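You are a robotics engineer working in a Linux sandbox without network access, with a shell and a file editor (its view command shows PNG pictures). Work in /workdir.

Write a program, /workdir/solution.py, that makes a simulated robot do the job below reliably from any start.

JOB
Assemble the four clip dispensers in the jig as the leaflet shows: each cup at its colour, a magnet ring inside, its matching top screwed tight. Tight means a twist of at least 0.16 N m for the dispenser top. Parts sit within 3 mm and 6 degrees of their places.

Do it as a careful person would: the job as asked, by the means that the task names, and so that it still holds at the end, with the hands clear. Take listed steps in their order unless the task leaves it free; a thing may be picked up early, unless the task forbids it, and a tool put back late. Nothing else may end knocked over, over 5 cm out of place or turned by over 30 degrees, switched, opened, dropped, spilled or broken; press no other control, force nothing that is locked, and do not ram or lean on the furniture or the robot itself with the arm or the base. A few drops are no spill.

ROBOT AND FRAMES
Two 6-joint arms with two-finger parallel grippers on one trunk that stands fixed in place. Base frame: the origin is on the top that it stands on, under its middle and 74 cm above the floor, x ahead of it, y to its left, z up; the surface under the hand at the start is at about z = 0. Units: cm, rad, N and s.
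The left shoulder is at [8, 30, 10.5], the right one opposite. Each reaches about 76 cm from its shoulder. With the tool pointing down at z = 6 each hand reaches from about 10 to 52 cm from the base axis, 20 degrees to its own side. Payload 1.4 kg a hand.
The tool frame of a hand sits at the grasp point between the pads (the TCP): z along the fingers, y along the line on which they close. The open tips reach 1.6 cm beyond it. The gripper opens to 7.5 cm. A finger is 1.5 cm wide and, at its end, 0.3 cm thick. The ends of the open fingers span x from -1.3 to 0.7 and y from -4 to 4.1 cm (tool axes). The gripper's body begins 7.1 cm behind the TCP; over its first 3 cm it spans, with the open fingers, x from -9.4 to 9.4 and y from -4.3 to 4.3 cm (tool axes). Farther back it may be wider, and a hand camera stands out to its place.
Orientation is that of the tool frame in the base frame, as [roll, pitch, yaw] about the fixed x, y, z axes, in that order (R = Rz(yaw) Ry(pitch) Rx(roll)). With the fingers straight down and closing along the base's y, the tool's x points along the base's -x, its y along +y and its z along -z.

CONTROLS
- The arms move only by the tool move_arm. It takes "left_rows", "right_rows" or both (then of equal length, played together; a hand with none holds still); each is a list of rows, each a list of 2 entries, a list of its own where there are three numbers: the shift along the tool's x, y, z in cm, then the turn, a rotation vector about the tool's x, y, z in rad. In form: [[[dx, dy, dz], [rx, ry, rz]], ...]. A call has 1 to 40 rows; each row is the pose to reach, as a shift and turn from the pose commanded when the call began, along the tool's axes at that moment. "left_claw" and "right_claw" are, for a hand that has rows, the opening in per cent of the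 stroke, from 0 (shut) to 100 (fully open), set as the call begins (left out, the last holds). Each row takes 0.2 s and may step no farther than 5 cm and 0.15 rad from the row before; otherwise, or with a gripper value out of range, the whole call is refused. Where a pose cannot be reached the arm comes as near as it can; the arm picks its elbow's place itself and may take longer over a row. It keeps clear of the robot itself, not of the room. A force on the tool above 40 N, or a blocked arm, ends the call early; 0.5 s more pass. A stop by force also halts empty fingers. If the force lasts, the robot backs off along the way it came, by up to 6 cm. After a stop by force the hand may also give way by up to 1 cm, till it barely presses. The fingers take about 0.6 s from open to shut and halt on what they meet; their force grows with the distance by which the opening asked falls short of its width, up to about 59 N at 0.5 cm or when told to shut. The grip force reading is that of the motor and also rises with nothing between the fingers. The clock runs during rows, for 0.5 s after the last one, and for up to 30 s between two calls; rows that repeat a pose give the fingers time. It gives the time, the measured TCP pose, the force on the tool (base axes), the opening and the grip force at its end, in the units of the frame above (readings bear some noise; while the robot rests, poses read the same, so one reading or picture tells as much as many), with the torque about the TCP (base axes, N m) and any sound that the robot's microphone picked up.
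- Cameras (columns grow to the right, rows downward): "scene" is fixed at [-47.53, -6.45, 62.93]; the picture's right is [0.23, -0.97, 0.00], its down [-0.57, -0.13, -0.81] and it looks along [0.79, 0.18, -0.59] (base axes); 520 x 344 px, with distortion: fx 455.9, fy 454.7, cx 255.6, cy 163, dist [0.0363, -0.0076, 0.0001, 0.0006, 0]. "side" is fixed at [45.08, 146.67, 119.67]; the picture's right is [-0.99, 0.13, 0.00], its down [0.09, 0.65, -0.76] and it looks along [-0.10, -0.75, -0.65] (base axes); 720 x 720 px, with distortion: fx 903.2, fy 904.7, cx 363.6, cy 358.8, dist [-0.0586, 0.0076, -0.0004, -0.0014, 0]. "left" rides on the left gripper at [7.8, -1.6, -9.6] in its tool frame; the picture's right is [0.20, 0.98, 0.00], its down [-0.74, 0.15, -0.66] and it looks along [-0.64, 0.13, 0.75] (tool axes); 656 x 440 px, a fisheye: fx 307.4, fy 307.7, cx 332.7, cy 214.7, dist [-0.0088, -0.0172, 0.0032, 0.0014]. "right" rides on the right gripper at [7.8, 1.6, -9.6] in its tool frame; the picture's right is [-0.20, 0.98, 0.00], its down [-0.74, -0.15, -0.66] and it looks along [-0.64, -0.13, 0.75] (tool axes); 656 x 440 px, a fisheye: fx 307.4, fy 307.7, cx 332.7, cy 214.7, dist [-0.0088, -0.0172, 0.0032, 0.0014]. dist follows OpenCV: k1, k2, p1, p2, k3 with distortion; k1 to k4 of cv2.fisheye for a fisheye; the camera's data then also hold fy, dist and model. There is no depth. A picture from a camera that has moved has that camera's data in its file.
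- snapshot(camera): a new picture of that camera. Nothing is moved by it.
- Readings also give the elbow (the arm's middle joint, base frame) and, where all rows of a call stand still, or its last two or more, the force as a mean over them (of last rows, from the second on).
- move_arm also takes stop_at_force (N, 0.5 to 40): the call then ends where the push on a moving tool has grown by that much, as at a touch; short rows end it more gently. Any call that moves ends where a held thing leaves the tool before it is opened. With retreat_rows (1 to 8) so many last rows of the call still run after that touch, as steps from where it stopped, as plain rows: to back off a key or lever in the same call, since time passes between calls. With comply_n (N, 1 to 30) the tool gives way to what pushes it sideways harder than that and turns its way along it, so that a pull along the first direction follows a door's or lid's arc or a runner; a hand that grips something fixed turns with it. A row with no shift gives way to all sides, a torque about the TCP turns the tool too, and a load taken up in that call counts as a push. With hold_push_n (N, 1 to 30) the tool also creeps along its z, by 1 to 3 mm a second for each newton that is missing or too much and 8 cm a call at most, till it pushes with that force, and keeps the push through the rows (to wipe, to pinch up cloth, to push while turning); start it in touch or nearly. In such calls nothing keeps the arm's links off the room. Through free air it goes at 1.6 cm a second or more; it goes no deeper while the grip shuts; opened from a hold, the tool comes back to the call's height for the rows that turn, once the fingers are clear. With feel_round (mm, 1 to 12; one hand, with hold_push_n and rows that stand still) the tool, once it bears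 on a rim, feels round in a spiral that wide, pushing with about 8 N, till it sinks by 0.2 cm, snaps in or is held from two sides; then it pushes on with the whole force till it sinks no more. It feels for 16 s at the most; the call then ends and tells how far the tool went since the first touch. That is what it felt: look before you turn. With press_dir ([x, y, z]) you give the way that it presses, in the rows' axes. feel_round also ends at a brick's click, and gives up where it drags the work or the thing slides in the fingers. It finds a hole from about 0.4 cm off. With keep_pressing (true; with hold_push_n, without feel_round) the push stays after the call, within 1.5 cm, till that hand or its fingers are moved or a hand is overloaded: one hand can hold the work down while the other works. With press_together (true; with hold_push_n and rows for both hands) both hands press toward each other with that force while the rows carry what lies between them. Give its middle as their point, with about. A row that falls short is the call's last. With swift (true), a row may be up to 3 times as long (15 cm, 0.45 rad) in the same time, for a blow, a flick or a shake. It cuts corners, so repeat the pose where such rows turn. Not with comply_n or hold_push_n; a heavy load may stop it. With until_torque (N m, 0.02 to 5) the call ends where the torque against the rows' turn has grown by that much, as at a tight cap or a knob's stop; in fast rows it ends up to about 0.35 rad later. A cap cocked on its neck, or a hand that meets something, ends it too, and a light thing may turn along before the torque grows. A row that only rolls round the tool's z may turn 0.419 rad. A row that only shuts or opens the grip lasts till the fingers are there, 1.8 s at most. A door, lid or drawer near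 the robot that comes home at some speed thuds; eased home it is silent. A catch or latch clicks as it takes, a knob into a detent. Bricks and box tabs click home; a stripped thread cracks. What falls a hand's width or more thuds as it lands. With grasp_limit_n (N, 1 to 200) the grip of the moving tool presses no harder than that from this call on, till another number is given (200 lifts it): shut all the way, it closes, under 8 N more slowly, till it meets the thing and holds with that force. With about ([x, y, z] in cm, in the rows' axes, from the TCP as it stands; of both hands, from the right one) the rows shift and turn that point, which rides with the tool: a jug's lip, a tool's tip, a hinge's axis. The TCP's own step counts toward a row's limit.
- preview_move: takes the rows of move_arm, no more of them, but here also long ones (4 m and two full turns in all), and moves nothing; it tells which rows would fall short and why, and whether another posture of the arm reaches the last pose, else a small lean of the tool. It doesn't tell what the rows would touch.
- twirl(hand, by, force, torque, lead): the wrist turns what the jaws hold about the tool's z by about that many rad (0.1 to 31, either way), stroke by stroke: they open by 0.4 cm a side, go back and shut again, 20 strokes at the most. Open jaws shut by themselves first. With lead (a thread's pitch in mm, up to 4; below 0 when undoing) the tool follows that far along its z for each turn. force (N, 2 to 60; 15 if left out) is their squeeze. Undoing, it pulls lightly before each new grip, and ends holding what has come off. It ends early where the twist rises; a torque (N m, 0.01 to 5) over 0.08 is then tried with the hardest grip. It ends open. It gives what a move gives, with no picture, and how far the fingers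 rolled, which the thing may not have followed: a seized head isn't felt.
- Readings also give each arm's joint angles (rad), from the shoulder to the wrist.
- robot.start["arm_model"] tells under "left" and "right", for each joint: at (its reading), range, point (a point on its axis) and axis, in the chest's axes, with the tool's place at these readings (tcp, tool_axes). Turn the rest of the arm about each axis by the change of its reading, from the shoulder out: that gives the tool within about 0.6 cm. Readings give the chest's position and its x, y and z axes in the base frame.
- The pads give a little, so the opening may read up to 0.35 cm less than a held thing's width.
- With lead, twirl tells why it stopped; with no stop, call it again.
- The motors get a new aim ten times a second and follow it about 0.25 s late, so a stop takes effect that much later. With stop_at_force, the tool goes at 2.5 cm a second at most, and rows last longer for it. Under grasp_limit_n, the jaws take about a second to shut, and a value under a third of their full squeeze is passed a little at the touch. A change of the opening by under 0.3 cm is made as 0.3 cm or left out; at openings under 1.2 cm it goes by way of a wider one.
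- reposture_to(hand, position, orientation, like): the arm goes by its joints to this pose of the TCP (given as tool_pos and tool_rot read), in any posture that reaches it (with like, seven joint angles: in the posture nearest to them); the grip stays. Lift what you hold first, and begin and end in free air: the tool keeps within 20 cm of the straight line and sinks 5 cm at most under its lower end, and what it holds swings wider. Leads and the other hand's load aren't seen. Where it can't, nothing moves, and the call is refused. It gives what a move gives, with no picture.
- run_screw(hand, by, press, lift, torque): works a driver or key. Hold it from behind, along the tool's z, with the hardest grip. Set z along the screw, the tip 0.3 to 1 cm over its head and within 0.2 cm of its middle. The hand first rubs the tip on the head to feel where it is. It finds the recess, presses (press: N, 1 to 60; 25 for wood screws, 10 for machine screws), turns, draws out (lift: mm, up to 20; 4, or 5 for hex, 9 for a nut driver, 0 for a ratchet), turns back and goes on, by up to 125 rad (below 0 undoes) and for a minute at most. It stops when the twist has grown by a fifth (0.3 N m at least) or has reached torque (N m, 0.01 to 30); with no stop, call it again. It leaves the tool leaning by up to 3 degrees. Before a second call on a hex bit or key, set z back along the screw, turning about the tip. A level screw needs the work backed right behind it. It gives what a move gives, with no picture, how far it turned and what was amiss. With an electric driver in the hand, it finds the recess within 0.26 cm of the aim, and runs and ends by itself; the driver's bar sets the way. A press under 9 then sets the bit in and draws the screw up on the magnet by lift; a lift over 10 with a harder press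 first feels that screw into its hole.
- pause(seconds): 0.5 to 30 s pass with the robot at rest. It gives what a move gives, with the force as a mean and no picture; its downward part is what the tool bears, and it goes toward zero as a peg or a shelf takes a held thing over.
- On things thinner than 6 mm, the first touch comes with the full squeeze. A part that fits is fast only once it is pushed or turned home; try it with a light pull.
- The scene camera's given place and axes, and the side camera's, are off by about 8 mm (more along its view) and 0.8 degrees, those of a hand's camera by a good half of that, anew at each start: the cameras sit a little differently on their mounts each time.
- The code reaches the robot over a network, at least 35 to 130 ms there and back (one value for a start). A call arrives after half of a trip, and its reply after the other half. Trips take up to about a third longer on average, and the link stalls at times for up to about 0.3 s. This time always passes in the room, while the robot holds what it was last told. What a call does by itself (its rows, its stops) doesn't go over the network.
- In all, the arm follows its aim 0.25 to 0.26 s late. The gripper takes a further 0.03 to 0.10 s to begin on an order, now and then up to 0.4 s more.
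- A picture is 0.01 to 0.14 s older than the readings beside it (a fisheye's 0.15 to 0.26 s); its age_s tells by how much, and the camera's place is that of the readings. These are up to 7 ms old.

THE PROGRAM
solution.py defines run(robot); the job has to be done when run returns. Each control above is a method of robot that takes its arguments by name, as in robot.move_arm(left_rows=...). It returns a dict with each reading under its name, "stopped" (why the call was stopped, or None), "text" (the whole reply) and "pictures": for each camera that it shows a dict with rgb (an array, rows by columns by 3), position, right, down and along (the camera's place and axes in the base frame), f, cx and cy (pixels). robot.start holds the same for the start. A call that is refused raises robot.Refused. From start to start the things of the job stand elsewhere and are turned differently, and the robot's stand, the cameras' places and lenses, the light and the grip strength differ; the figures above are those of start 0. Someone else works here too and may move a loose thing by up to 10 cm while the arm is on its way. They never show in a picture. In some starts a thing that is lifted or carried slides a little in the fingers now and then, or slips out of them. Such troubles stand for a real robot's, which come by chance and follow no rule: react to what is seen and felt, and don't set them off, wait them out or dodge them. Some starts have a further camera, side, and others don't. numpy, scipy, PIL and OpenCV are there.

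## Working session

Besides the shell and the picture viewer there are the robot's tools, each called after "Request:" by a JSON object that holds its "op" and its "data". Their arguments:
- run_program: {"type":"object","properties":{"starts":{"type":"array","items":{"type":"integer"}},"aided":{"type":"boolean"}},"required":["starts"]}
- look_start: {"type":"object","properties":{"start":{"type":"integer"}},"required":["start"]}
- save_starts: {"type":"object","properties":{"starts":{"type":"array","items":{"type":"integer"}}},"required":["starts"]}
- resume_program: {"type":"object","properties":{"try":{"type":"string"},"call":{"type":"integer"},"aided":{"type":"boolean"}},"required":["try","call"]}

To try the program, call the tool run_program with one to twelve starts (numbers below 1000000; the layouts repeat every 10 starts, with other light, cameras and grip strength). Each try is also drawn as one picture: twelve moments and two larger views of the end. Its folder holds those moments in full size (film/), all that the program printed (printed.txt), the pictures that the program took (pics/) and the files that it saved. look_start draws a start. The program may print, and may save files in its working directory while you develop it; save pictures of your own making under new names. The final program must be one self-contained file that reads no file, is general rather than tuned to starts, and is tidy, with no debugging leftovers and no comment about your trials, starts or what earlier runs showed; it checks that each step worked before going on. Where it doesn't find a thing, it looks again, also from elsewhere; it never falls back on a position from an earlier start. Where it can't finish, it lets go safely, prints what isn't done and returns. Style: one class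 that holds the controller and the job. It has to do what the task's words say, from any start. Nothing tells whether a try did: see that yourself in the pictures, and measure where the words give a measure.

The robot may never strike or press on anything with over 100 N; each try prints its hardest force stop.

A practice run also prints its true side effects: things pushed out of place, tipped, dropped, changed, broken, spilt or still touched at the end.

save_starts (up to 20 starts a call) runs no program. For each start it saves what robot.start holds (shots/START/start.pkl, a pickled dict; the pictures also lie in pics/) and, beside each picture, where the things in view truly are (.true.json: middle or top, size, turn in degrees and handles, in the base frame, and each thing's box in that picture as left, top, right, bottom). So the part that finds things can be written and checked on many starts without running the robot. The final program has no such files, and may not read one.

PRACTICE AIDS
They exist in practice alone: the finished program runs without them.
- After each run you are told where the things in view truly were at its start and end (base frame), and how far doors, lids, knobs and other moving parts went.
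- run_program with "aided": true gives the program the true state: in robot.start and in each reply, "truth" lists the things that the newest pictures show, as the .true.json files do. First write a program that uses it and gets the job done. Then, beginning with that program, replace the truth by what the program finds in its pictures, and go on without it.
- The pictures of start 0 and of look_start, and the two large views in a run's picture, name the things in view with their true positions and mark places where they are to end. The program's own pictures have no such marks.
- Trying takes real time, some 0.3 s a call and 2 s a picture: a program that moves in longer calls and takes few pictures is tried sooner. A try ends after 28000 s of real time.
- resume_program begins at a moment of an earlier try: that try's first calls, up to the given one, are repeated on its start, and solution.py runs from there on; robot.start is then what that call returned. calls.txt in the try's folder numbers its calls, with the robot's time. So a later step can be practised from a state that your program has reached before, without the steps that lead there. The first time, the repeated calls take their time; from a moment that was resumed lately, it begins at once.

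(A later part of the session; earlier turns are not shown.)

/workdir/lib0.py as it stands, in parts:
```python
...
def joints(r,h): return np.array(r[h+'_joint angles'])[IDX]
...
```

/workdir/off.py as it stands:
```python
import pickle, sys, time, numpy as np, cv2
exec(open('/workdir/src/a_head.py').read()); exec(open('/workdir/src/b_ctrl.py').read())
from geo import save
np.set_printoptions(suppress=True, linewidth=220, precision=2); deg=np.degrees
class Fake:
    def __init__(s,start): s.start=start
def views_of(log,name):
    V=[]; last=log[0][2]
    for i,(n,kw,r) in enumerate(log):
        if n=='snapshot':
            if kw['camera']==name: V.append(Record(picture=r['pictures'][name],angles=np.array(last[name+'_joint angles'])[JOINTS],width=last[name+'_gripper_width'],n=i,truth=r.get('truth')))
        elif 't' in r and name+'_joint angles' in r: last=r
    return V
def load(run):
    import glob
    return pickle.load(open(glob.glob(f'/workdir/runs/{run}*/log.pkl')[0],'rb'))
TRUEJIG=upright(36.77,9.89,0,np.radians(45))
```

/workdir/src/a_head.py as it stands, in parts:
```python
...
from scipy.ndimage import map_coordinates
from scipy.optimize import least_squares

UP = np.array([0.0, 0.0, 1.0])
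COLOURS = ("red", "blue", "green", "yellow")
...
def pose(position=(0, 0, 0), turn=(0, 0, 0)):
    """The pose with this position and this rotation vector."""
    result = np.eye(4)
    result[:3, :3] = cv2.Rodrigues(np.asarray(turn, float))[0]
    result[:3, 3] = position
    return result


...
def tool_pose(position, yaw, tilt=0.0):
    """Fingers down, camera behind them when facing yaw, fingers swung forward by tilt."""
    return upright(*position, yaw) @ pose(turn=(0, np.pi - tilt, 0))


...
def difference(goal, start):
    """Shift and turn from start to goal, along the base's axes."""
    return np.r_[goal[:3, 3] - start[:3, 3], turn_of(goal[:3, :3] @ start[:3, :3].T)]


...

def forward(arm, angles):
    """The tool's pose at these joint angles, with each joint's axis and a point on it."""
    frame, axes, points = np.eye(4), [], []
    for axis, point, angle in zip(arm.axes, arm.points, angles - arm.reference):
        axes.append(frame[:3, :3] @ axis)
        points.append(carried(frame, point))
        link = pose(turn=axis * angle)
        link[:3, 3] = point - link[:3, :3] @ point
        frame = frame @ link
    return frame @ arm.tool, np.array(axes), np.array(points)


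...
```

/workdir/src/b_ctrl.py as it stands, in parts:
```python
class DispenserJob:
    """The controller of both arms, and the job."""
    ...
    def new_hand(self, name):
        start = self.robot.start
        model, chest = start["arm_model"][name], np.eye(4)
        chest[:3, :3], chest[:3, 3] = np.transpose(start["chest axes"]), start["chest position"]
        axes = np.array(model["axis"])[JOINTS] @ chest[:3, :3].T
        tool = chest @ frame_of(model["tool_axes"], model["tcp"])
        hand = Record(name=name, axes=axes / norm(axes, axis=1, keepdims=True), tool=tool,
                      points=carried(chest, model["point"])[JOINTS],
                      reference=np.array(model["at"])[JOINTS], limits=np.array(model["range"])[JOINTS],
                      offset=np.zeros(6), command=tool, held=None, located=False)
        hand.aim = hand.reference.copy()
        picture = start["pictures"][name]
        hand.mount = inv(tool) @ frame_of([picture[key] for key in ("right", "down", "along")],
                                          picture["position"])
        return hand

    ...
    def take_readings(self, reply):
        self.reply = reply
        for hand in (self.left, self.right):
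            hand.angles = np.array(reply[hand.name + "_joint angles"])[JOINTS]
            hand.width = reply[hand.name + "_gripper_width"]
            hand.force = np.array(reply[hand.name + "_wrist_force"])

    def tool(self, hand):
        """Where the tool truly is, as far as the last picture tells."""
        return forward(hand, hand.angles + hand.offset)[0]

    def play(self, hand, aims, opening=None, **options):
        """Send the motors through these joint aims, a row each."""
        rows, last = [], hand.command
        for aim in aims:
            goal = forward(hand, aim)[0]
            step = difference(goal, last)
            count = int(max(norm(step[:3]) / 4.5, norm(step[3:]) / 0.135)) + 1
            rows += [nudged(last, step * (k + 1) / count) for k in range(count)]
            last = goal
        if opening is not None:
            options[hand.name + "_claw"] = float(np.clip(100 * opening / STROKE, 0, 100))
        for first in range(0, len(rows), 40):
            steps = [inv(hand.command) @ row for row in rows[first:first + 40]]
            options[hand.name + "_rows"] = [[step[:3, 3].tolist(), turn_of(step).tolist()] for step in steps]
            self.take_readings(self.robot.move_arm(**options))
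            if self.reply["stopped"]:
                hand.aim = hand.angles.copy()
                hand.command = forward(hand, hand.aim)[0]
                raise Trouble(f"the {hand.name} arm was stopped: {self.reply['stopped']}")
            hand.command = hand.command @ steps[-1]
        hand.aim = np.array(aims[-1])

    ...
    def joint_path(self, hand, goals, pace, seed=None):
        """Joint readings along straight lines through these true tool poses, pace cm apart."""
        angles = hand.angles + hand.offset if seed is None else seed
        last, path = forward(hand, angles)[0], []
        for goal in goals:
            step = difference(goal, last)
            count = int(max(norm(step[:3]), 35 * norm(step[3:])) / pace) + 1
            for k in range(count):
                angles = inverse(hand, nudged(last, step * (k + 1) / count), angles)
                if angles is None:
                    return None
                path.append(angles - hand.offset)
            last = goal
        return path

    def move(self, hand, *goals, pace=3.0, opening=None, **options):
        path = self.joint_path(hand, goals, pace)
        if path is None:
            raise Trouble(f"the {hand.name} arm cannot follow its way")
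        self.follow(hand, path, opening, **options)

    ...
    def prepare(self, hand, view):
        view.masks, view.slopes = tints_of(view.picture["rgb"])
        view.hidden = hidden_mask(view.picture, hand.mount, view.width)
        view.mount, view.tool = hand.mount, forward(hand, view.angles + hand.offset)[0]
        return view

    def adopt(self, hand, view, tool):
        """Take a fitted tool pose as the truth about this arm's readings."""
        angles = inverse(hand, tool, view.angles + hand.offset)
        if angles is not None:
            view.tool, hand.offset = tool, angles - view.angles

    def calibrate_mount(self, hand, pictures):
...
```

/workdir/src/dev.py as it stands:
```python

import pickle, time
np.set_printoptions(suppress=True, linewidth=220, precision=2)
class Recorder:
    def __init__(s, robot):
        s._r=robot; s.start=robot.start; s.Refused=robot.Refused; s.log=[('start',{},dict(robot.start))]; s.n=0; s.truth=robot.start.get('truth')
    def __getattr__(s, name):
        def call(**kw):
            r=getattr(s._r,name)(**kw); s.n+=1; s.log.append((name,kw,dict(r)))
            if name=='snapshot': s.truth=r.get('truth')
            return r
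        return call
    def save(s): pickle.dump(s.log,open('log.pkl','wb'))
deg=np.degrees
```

```bash
cd /workdir; python3 - <<'EOF'
s=open('src/a_head.py').read()
a=s.index('def forward('); 
s=s[:a]+'''def chain(arm, angles, skew):
    """The tool's pose at these joint angles, and the frames of the links that carry the joints.

    skew displaces the last joint with the hand; it stands for all errors of the readings.
    """
    frame, links = np.eye(4), []
    for axis, point, angle in zip(arm.axes, arm.points, angles - arm.reference):
        links.append(frame @ skew if len(links) == 5 else frame)
        joint = pose(turn=axis * angle)
        joint[:3, 3] = point - joint[:3, :3] @ point
        frame = links[-1] @ joint
    return frame @ arm.tool, np.array(links)


def forward(arm, angles, skew=np.eye(4)):
    return chain(arm, angles, skew)[0]


def jacobian_of(arm, angles, skew):
    tool, links = chain(arm, angles, skew)
    axes = np.einsum("jik,jk->ji", links[:, :3, :3], arm.axes)
    points = np.einsum("jik,jk->ji", links[:, :3, :3], arm.points) + links[:, :3, 3]
    return tool, np.vstack([np.cross(axes, tool[:3, 3] - points).T, axes.T])


def inverse(arm, goal, seed, skew=np.eye(4)):
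    """Joint angles near the seed that put the tool at the goal, or None."""
    angles = np.array(seed, float)
    for _ in range(30):
        tool, jacobian = jacobian_of(arm, angles, skew)
        error = difference(goal, tool)
        if abs(error).max() < 1e-5:
            return angles
        step = np.linalg.lstsq(jacobian, error, rcond=None)[0]
        angles += step / max(1, abs(step).max() / 0.4)
    return None
'''
s=s.replace("from scipy.optimize import least_squares\n","from scipy.optimize import least_squares\nfrom scipy.spatial.transform import Rotation\n")
open('src/a_head.py','w').write(s)
s=open('src/b_ctrl.py').read()
s=s.replace("offset=np.zeros(6), command=tool","skew=np.eye(4), command=tool")
s=s.replace("return forward(hand, hand.angles + hand.offset)[0]","return forward(hand, hand.angles, hand.skew)")
s=s.replace("forward(hand, aim)[0]","forward(hand, aim)").replace("forward(hand, hand.aim)[0]","forward(hand, hand.aim)")
s=s.replace("angles = hand.angles + hand.offset if seed is None else seed","angles = hand.angles if seed is None else seed")
s=s.replace("last, path = forward(hand, angles)[0], []","last, path = forward(hand, angles, hand.skew), []")
s=s.replace("step * (k + 1) / count), angles)\n","step * (k + 1) / count), angles, hand.skew)\n").replace("path.append(angles - hand.offset)","path.append(angles)")
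s=s.replace("forward(hand, view.angles + hand.offset)[0]","forward(hand, view.angles, hand.skew)")
s=s.replace('''        angles = inverse(hand, tool, view.angles + hand.offset)
        if angles is not None:
            view.tool, hand.offset = tool, angles - view.angles
''','''        read, links = chain(hand, view.angles, np.eye(4))
        view.tool, hand.skew = tool, inv(links[5]) @ tool @ inv(read) @ links[5]
''')
s=s.replace('''    def play(self''','''    def anchor(self, hand):
        """Command the arm to where it stands, so that its command is known again."""
        hand.aim, hand.command = hand.angles.copy(), forward(hand, hand.angles)
        self.take_readings(self.robot.reposture_to(
            hand=hand.name, position=hand.command[:3, 3].tolist(),
            orientation=Rotation.from_matrix(hand.command[:3, :3]).as_euler("xyz").tolist(),
            like=list(self.reply[hand.name + "_joint angles"])))

    def play(self''')
open('src/b_ctrl.py','w').write(s)
EOF
cat > src/exp2.py <<'EOF'
def run(robot):
    rec=Recorder(robot); j=DispenserJob(rec); h=j.left; out=[]
    try:
        j.anchor(h); print('anchor',deg(h.aim-h.angles))
        for p,yaw,tilt in (((30,22,13),-0.5,0),((42,26,12),-0.785,0),((22,10,12),-0.785,0),((55,35,14),0,0.5)):
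            g=tool_pose(p,yaw,tilt); j.move(h,g); print('AT',p,deg(h.aim-h.angles),difference(j.tool(h),g)[:3])
            q0=inverse(h,g,h.angles)
            for signs in ((1,1,1,1,1,1),(-1,-1,-1,-1,-1,-1),(1,1,-1,1,-1,1),(-1,-1,1,-1,1,-1)):
              for n in (2,8):
                s=np.array(signs); a=np.radians(4)*s
                j.play(h,[q0-a*0.7,q0-a*0.7,q0-a*0.7]+[q0+a*(-0.7+0.7*(k+1)/n) for k in range(n)]+[q0]); e1=deg(h.aim-h.angles)
                if n==8: j.take_readings(rec.pause(seconds=2))
                print(s,n,e1,deg(h.aim-h.angles) if n==8 else '')
        q=h.angles.copy(); j.anchor(h); print('anchor',deg(h.angles-q))
        print(' '*2100)
    finally:
        rec.save()
EOF
cd src; cat a_head.py b_ctrl.py dev.py exp2.py > ../solution.py
```

```text
(no output)
```

Request:
{"op": "run_program", "data": {"starts": [1,5]}}

```text
start 1: the program ran to its end; ended at 134 s after 54 calls; force stops 0; side effects: none; picture: runs/006_start1/film.png
truly, at the start (base frame, cm): dispenser cup middle [45.2, 40.4, 2.9], turned -113.0 degrees; magnet ring middle [25.8, 29.9, 0.5], turned -57.0 degrees; dispenser cup middle [54.6, 15.8, 2.9], turned -147.0 degrees; magnet ring middle [31.5, 21.4, 0.5], turned -76.0 degrees; dispenser cup middle [64.3, 37.3, 2.9], turned -154.0 degrees; magnet ring middle [28.5, 16.1, 0.5], turned -60.0 degrees; dispenser cup middle [51.7, 28.4, 2.9], turned -124.0 degrees; magnet ring middle [19.4, 3.0, 0.5], turned -23.0 degrees; dispenser top middle [25.3, -17.3, 1.0], turned -12.0 degrees; dispenser top middle [12.4, 0.4, 1.0], turned -32.0 degrees; dispenser top middle [18.8, -5.9, 1.0], turned -69.0 degrees; dispenser top middle [8.1, -9.8, 1.0], turned -39.0 degrees; postal box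 lid flap middle [55.8, 58.6, 0.2], turned to 0.0 degrees (shut 90.0, open 0.0); leaflet middle [58.0, -4.2, 13.3], turned -139.0 degrees; postal box left lid wing middle [69.4, 56.9, 0.2], turned to 0.0 degrees (shut 90.0, open 0.0); postal box lid middle [61.9, 64.7, 0.2], turned to 0.0 degrees (shut 90.0, open 0.0)
truly, at the end (base frame, cm): dispenser cup middle [45.2, 40.4, 2.9], turned -113.0 degrees; magnet ring middle [25.8, 29.9, 0.5], turned -57.0 degrees; dispenser cup middle [54.6, 15.8, 2.9], turned -147.0 degrees; magnet ring middle [31.5, 21.4, 0.5], turned -76.0 degrees; dispenser cup middle [64.3, 37.3, 2.9], turned -154.0 degrees; magnet ring middle [28.5, 16.1, 0.5], turned -60.0 degrees; dispenser cup middle [51.7, 28.4, 2.9], turned -124.0 degrees; magnet ring middle [19.4, 3.0, 0.5], turned -23.0 degrees; dispenser top middle [25.3, -17.3, 1.0], turned -12.0 degrees; dispenser top middle [12.4, 0.4, 1.0], turned -32.0 degrees; dispenser top middle [18.8, -5.9, 1.0], turned -69.0 degrees; dispenser top middle [8.1, -9.8, 1.0], turned -39.0 degrees; postal box lid flap middle [55.8, 58.6, 0.2], turned to 0.0 degrees (shut 90.0, open 0.0); postal box left lid wing middle [69.4, 56.9, 0.2], turned to 0.0 degrees (shut 90.0, open 0.0); postal box lid middle [61.9, 64.7, 0.2], turned to 0.0 degrees (shut 90.0, open 0.0); leaflet middle [58.0, -4.2, 13.3], turned -139.0 degrees
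truly, parts that move: postal box lid flap turns from 90 (shut) to 0 (open) degrees: 0 at the start, 0 to 0 on the way, 0 at the end; postal box left lid wing turns from 90 (shut) to 0 (open) degrees: 0 at the start, 0 to 0 on the way, 0 at the end; postal box lid turns from 90 (shut) to 0 (open) degrees: 0 at the start, 0 to 0 on the way, 0 at the end
0.27 -1.63 -0.74 -0.89 -0.52 -0.59]
[ 1  1 -1  1 -1  1] 2 [ 0.25  1.35 -1.54  1.06 -0.81  0.62] 
[ 1  1 -1  1 -1  1] 8 [ 0.54  1.23 -1.31  0.89 -0.52  0.5 ] [ 0.48  1.23 -1.31  0.89 -0.52  0.5 ]
[-1 -1  1 -1  1 -1] 2 [-0.15 -1.35 -0.05 -0.43  0.57 -0.76] 
[-1 -1  1 -1  1 -1] 8 [-0.27 -1.75  0.86 -1.    0.57 -0.65] [-0.27 -1.58  0.75 -0.83  0.57 -0.65]
anchor [ 0.06  0.06  0.11  0.   -0.23  0.11]

start 5: the program ran to its end; ended at 132 s after 54 calls; force stops 0; side effects: none; picture: runs/006_start5/film.png
truly, at the start (base frame, cm): dispenser cup middle [56.4, 41.5, 2.9], turned -175.0 degrees; magnet ring middle [42.7, 30.2, 0.5], turned -19.0 degrees; dispenser cup middle [61.6, 25.2, 2.9], turned -133.0 degrees; magnet ring middle [28.8, 20.3, 0.5], turned -70.0 degrees; dispenser cup middle [53.2, 26.8, 2.9], turned -155.0 degrees; magnet ring middle [34.9, 24.5, 0.5], turned -66.0 degrees; dispenser cup middle [49.2, 33.2, 2.9], turned -133.0 degrees; magnet ring middle [26.5, 11.0, 0.5], turned -16.0 degrees; dispenser top middle [27.7, -18.3, 1.0], turned -40.0 degrees; dispenser top middle [12.4, 8.4, 1.0], turned -56.0 degrees; dispenser top middle [22.1, -7.6, 1.0], turned -20.0 degrees; dispenser top middle [10.4, -6.3, 1.0], turned -58.0 degrees; leaflet middle [53.1, -3.4, 13.3], turned -131.0 degrees; postal box lid flap middle [55.8, 58.6, 0.2], turned to 0.0 degrees (shut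 90.0, open 0.0); postal box left lid wing middle [69.4, 56.9, 0.2], turned to 0.0 degrees (shut 90.0, open 0.0); postal box lid middle [61.9, 64.7, 0.2], turned to 0.0 degrees (shut 90.0, open 0.0)
truly, at the end (base frame, cm): dispenser cup middle [56.4, 41.5, 2.9], turned -175.0 degrees; magnet ring middle [42.7, 30.2, 0.5], turned -19.0 degrees; dispenser cup middle [61.6, 25.2, 2.9], turned -133.0 degrees; magnet ring middle [28.8, 20.3, 0.5], turned -70.0 degrees; dispenser cup middle [53.2, 26.8, 2.9], turned -155.0 degrees; magnet ring middle [34.9, 24.5, 0.5], turned -66.0 degrees; dispenser cup middle [49.2, 33.2, 2.9], turned -133.0 degrees; magnet ring middle [26.5, 11.0, 0.5], turned -16.0 degrees; dispenser top middle [27.7, -18.3, 1.0], turned -40.0 degrees; dispenser top middle [12.4, 8.4, 1.0], turned -56.0 degrees; dispenser top middle [22.1, -7.6, 1.0], turned -20.0 degrees; dispenser top middle [10.4, -6.3, 1.0], turned -58.0 degrees; postal box lid flap middle [55.8, 58.6, 0.2], turned to 0.0 degrees (shut 90.0, open 0.0); postal box left lid wing middle [69.4, 56.9, 0.2], turned to 0.0 degrees (shut 90.0, open 0.0); postal box lid middle [61.9, 64.7, 0.2], turned to 0.0 degrees (shut 90.0, open 0.0); leaflet middle [53.1, -3.4, 13.3], turned -131.0 degrees
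truly, parts that move: postal box lid flap turns from 90 (shut) to 0 (open) degrees: 0 at the start, 0 to 0 on the way, 0 at the end; postal box left lid wing turns from 90 (shut) to 0 (open) degrees: 0 at the start, 0 to 0 on the way, 0 at the end; postal box lid turns from 90 (shut) to 0 (open) degrees: 0 at the start, 0 to 0 on the way, 0 at the end
0.34 -1.58 -0.83 -0.89 -0.53 -0.37]
[ 1  1 -1  1 -1  1] 2 [ 0.23  1.05 -0.89  1.05 -0.93  0.49] 
[ 1  1 -1  1 -1  1] 8 [ 0.46  1.05 -1.52  1.17 -0.76  0.61] [ 0.46  1.05 -1.41  1.17 -0.76  0.49]
[-1 -1  1 -1  1 -1] 2 [-0.05 -1.75  0.77 -0.89  0.79 -0.6 ] 
[-1 -1  1 -1  1 -1] 8 [-0.28 -1.64  1.   -1.01  0.84 -0.48] [-0.17 -1.64  1.   -1.01  0.79 -0.37]
anchor [ 0.11  0.11  0.    0.   -0.06  0.11]
```

```bash
cd /workdir; for s in 1 5; do cat runs/006_start$s/printed.txt | grep -v '^ *$'; done
```

```text
anchor [-0.06  0.    0.    0.    0.11  0.  ]
AT (30, 22, 13) [ 0.49 -0.83  0.62 -0.58  0.82 -0.56] [-0.12  0.06 -0.04]
[1 1 1 1 1 1] 2 [0.37 0.33 1.22 0.31 0.8  0.71] 
[1 1 1 1 1 1] 8 [0.55 0.73 0.93 0.48 0.8  0.6 ] [0.55 0.73 0.82 0.48 0.8  0.6 ]
[-1 -1 -1 -1 -1 -1] 2 [-0.43 -0.93 -0.84 -0.78 -0.69 -0.66] 
[-1 -1 -1 -1 -1 -1] 8 [-0.31 -1.04 -1.19 -0.49 -0.69 -0.49] [-0.26 -0.93 -1.07 -0.49 -0.58 -0.49]
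[ 1  1 -1  1 -1  1] 2 [ 0.49  0.68 -1.19  0.6  -0.92  0.71] 
[ 1  1 -1  1 -1  1] 8 [ 0.37  0.56 -1.19  0.6  -0.81  0.6 ] [ 0.37  0.56 -1.07  0.6  -0.69  0.6 ]
[-1 -1  1 -1  1 -1] 2 [-0.54 -1.16  0.82 -0.78  0.62 -0.89] 
[-1 -1  1 -1  1 -1] 8 [-0.31 -1.22  0.82 -0.6   0.68 -0.6 ] [-0.31 -1.16  0.76 -0.6   0.68 -0.6 ]
AT (42, 26, 12) [-0.34  0.83 -0.83  0.67  0.48 -1.27] [ 0.05 -0.   -0.1 ]
[1 1 1 1 1 1] 2 [0.24 1.33 0.28 1.   0.68 0.64] 
[1 1 1 1 1 1] 8 [0.41 1.1  0.68 0.54 0.8  0.75] [0.3  0.99 0.57 0.54 0.68 0.75]
[-1 -1 -1 -1 -1 -1] 2 [-0.28 -1.47 -0.69 -0.78 -0.81 -0.74] 
[-1 -1 -1 -1 -1 -1] 8 [-0.39 -1.82 -0.64 -0.89 -0.69 -0.57] [-0.39 -1.7  -0.64 -0.89 -0.58 -0.57]
[ 1  1 -1  1 -1  1] 2 [ 0.24  1.1  -0.64  0.31 -0.58  0.75] 
[ 1  1 -1  1 -1  1] 8 [ 0.3   1.22 -1.32  0.94 -0.92  0.52] [ 0.3   1.22 -1.21  0.94 -0.92  0.52]
[-1 -1  1 -1  1 -1] 2 [-0.28 -1.59  0.97 -0.89  0.68 -0.68] 
[-1 -1  1 -1  1 -1] 8 [-0.16 -1.3   0.68 -0.67  1.03 -0.28] [-0.16 -1.3   0.57 -0.49  0.4  -0.34]
AT (22, 10, 12) [-0.1  -1.23  1.32 -0.93  0.71  0.65] [-0.17 -0.17  0.08]
[1 1 1 1 1 1] 2 [0.35 0.96 0.44 0.93 0.68 0.75] 
[1 1 1 1 1 1] 8 [0.35 0.73 0.84 0.53 0.62 0.63] [0.35 0.73 0.72 0.53 0.51 0.63]
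[-1 -1 -1 -1 -1 -1] 2 [-0.39 -0.76 -1.17 -0.5  -0.81 -0.74] 
[-1 -1 -1 -1 -1 -1] 8 [-0.28 -1.16 -0.99 -0.68 -0.92 -0.46] [-0.28 -1.05 -0.99 -0.56 -0.81 -0.46]
[ 1  1 -1  1 -1  1] 2 [ 0.52  0.96 -1.28  0.7  -0.81  0.86] 
[ 1  1 -1  1 -1  1] 8 [ 0.24  0.73 -1.17  0.7  -0.92  0.63] [ 0.24  0.73 -1.17  0.59 -0.81  0.46]
[-1 -1  1 -1  1 -1] 2 [-0.28 -0.82  0.44 -0.56  0.68 -0.63] 
[-1 -1  1 -1  1 -1] 8 [-0.39 -1.16  0.95 -0.79  0.62 -0.57] [-0.39 -1.05  0.84 -0.68  0.62 -0.57]
AT (55, 35, 14) [ 0.01  1.24 -1.57  0.45 -0.55  0.8 ] [-0.3   0.27 -0.23]
[1 1 1 1 1 1] 2 [ 0.25  1.75 -1.14  1.87  0.86  0.9 ] 
[1 1 1 1 1 1] 8 [0.36 0.83 0.64 1.01 0.57 0.62] [0.36 0.83 0.64 0.89 0.57 0.62]
[-1 -1 -1 -1 -1 -1] 2 [ 0.08 -2.03  0.06 -1.4  -0.81 -0.59] 
[-1 -1 -1 -1 -1 -1] 8 [-0.27 -1.75 -0.74 -1.11 -0.52 -0.59] [-0.27 -1.63 -0.74 -0.89 -0.52 -0.59]
[ 1  1 -1  1 -1  1] 2 [ 0.25  1.35 -1.54  1.06 -0.81  0.62] 
[ 1  1 -1  1 -1  1] 8 [ 0.54  1.23 -1.31  0.89 -0.52  0.5 ] [ 0.48  1.23 -1.31  0.89 -0.52  0.5 ]
[-1 -1  1 -1  1 -1] 2 [-0.15 -1.35 -0.05 -0.43  0.57 -0.76] 
[-1 -1  1 -1  1 -1] 8 [-0.27 -1.75  0.86 -1.    0.57 -0.65] [-0.27 -1.58  0.75 -0.83  0.57 -0.65]
anchor [ 0.06  0.06  0.11  0.   -0.23  0.11]
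anchor [0. 0. 0. 0. 0. 0.]
AT (30, 22, 13) [ 0.47 -0.95  0.86 -0.67  0.59 -0.81] [-0.04  0.06  0.01]
[1 1 1 1 1 1] 2 [0.35 0.84 0.44 0.71 0.68 0.58] 
[1 1 1 1 1 1] 8 [0.63 0.84 0.55 0.59 0.79 0.7 ] [0.52 0.84 0.55 0.59 0.68 0.7 ]
[-1 -1 -1 -1 -1 -1] 2 [-0.46 -1.16 -0.54 -1.01 -0.7  -0.51] 
[-1 -1 -1 -1 -1 -1] 8 [-0.28 -1.05 -0.94 -0.72 -0.58 -0.39] [-0.28 -0.94 -0.82 -0.61 -0.53 -0.28]
[ 1  1 -1  1 -1  1] 2 [ 0.63  0.73 -0.82  0.48 -0.7   1.1 ] 
[ 1  1 -1  1 -1  1] 8 [ 0.46  0.84 -1.17  0.71 -0.7   0.41] [ 0.46  0.84 -1.05  0.71 -0.7   0.41]
[-1 -1  1 -1  1 -1] 2 [-0.34 -1.22  1.07 -0.78  0.79 -0.68] 
[-1 -1  1 -1  1 -1] 8 [-0.28 -1.16  0.84 -0.61  0.91 -0.62] [-0.28 -1.16  0.84 -0.5   0.91 -0.62]
AT (42, 26, 12) [-0.36  1.23 -1.4   1.18  0.59 -0.88] [ 0.06 -0.03 -0.11]
[1 1 1 1 1 1] 2 [ 0.27  1.62 -0.28  1.22  0.62  0.62] 
[1 1 1 1 1 1] 8 [0.39 0.82 0.8  0.71 0.68 0.45] [0.27 0.82 0.8  0.59 0.68 0.34]
[-1 -1 -1 -1 -1 -1] 2 [-0.3  -0.9  -1.49 -0.27 -0.7  -0.69] 
[-1 -1 -1 -1 -1 -1] 8 [-0.59 -1.42 -0.63 -0.78 -0.81 -0.98] [-0.59 -1.42 -0.51 -0.78 -0.81 -0.87]
[ 1  1 -1  1 -1  1] 2 [ 0.39  0.93 -0.51  0.19 -0.53  0.62] 
[ 1  1 -1  1 -1  1] 8 [ 0.39  0.82 -0.92  0.59 -0.58  0.51] [ 0.39  0.82 -0.8   0.53 -0.58  0.45]
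[-1 -1  1 -1  1 -1] 2 [-0.3  -1.3   0.46 -0.5   0.68 -0.75] 
[-1 -1  1 -1  1 -1] 8 [-0.41 -1.3   0.86 -0.78  0.91 -0.35] [-0.41 -1.19  0.69 -0.5   0.79 -0.35]
AT (22, 10, 12) [ 0.57 -0.68  0.38 -0.66  0.88  1.44] [-0.12  0.26 -0.05]
[1 1 1 1 1 1] 2 [0.5  1.11 0.07 0.92 0.68 0.74] 
[1 1 1 1 1 1] 8 [0.22 0.82 0.58 0.58 0.5  0.51] [0.22 0.71 0.47 0.52 0.5  0.51]
[-1 -1 -1 -1 -1 -1] 2 [-0.47 -0.84 -0.96 -0.57 -0.81 -0.75] 
[-1 -1 -1 -1 -1 -1] 8 [-0.41 -1.24 -0.73 -0.57 -0.7  -0.64] [-0.3  -1.18 -0.73 -0.57 -0.58 -0.64]
[ 1  1 -1  1 -1  1] 2 [ 0.39  0.71 -1.02  0.58 -0.7   0.45] 
[ 1  1 -1  1 -1  1] 8 [ 0.39  0.94 -1.36  0.81 -0.93  0.85] [ 0.39  0.94 -1.25  0.81 -0.58  0.62]
[-1 -1  1 -1  1 -1] 2 [-0.3  -0.96  0.58 -0.51  0.62 -0.64] 
[-1 -1  1 -1  1 -1] 8 [-0.47 -1.24  1.04 -0.97  0.68 -0.58] [-0.47 -1.18  1.04 -0.97  0.68 -0.58]
AT (55, 35, 14) [-0.29  1.52 -2.12  0.62 -0.96  0.74] [-0.41  0.11 -0.29]
[1 1 1 1 1 1] 2 [0.12 0.65 1.46 0.48 0.67 0.72] 
[1 1 1 1 1 1] 8 [0.23 0.94 0.25 1.17 0.44 0.49] [0.23 0.83 0.25 0.65 0.44 0.49]
[-1 -1 -1 -1 -1 -1] 2 [-0.46 -1.47 -1.01 -0.89 -0.93 -0.6 ] 
[-1 -1 -1 -1 -1 -1] 8 [-0.46 -1.58 -0.89 -0.89 -0.65 -0.48] [-0.34 -1.58 -0.83 -0.89 -0.53 -0.37]
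[ 1  1 -1  1 -1  1] 2 [ 0.23  1.05 -0.89  1.05 -0.93  0.49] 
[ 1  1 -1  1 -1  1] 8 [ 0.46  1.05 -1.52  1.17 -0.76  0.61] [ 0.46  1.05 -1.41  1.17 -0.76  0.49]
[-1 -1  1 -1  1 -1] 2 [-0.05 -1.75  0.77 -0.89  0.79 -0.6 ] 
[-1 -1  1 -1  1 -1] 8 [-0.28 -1.64  1.   -1.01  0.84 -0.48] [-0.17 -1.64  1.   -1.01  0.79 -0.37]
anchor [ 0.11  0.11  0.    0.   -0.06  0.11]
```

```bash
cd /workdir
cat > t16.py <<'EOF'
from off import *
st=pickle.load(open('shots/0/start.pkl','rb')); j=DispenserJob(Fake(st))
for h in (j.left,j.right):
    print(h.axes,h.points,deg(h.limits).T,deg(h.reference),h.tool[:3,3],sep='\n')
for s in range(20):
    st=pickle.load(open(f'shots/{s}/start.pkl','rb')); print(s,st['left_tool_pos'],st['right_tool_pos'],st['chest position'],end=' | ')
t=time.time()
for i in range(100): inverse(j.left,tool_pose((30,10,5),-0.7),j.left.reference)
print(time.time()-t)
EOF
python3 t16.py
```

```text
[[ 0.    0.   -1.  ]
 [ 0.01  1.    0.  ]
 [ 0.01  1.    0.  ]
 [ 0.01  1.    0.  ]
 [ 1.   -0.01 -0.  ]
 [ 0.    0.01  1.  ]]
[[ 6.   30.    6.42]
 [ 8.   29.98 10.51]
 [19.18 29.87 34.43]
 [44.27 29.61 37.08]
 [48.18 29.58 29.66]
 [44.22 29.58 26.15]]
[[-148.  -88.    2.  -88.    2. -118.]
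 [ 173.  118.  175.   88.  178.  118.]]
[ 0.57 25.06 72.66 82.53 89.39  0.91]
[39.76 29.41 13.07]
[[ 0.    0.    1.  ]
 [-0.01  1.    0.  ]
 [-0.01  1.    0.  ]
 [-0.01  1.    0.  ]
 [-1.   -0.01  0.  ]
 [-0.    0.01 -1.  ]]
[[  6.   -30.     6.42]
 [  8.   -29.98  10.51]
 [  9.8  -29.96  36.85]
 [ 35.02 -29.72  36.77]
 [ 38.96 -29.69  29.36]
 [ 35.   -29.68  25.84]]
[[-148.  -88.    2.  -88.    2. -118.]
 [ 173.  118.  175.   88.  178.  118.]]
[  0.55   3.91 100.04  76.16  89.24   0.97]
[ 30.57 -29.47  12.75]
0 [39.75, 29.41, 13.06] [30.56, -29.46, 12.74] [-0.0, 0.0, 10.51] | 1 [39.76, 29.4, 12.05] [30.52, -29.46, 12.73] [0.0, 0.01, 10.49] | 2 [39.78, 29.4, 11.91] [30.55, -29.42, 12.65] [0.01, 0.01, 10.5] | 3 [39.82, 29.44, 11.97] [38.88, -22.05, 12.61] [0.0, -0.0, 10.49] | 4 [39.8, 29.4, 11.79] [38.86, -21.98, 12.5] [0.01, -0.0, 10.52] | 5 [39.78, 29.37, 11.95] [30.53, -29.48, 12.69] [0.0, 0.0, 10.49] | 6 [39.75, 29.35, 11.74] [38.84, -22.05, 12.45] [0.01, -0.0, 10.5] | 7 [39.77, 29.36, 11.96] [30.58, -29.44, 12.65] [-0.01, -0.01, 10.52] | 8 [39.83, 29.4, 12.66] [30.61, -29.42, 12.73] [0.0, -0.01, 10.48] | 9 [39.69, 29.36, 11.97] [30.55, -29.49, 12.68] [0.01, 0.02, 10.5] | 10 [39.74, 29.4, 13.03] [30.56, -29.46, 12.7] [-0.01, 0.0, 10.48] | 11 [39.78, 29.41, 12.05] [30.53, -29.44, 12.72] [0.02, 0.03, 10.5] | 12 [39.77, 29.4, 11.88] [30.55, -29.41, 12.62] [0.0, 0.0, 10.52] | 13 [39.83, 29.46, 11.98] [38.89, -22.02, 12.6] [0.01, -0.0, 10.5] | 14 [39.77, 29.41, 11.8] [38.86, -21.97, 12.52] [0.0, -0.0, 10.5] | 15 [39.75, 29.37, 11.95] [30.55, -29.47, 12.71] [0.01, 0.02, 10.5] | 16 [39.77, 29.35, 11.72] [38.86, -22.04, 12.46] [-0.01, -0.01, 10.51] | 17 [39.75, 29.37, 11.97] [30.56, -29.47, 12.69] [-0.01, 0.01, 10.49] | 18 [39.82, 29.39, 12.64] [30.59, -29.42, 12.71] [-0.01,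 -0.01, 10.51] | 19 [39.73, 29.36, 11.97] [30.55, -29.49, 12.69] [0.01, -0.0, 10.52] | 0.08991861343383789
```

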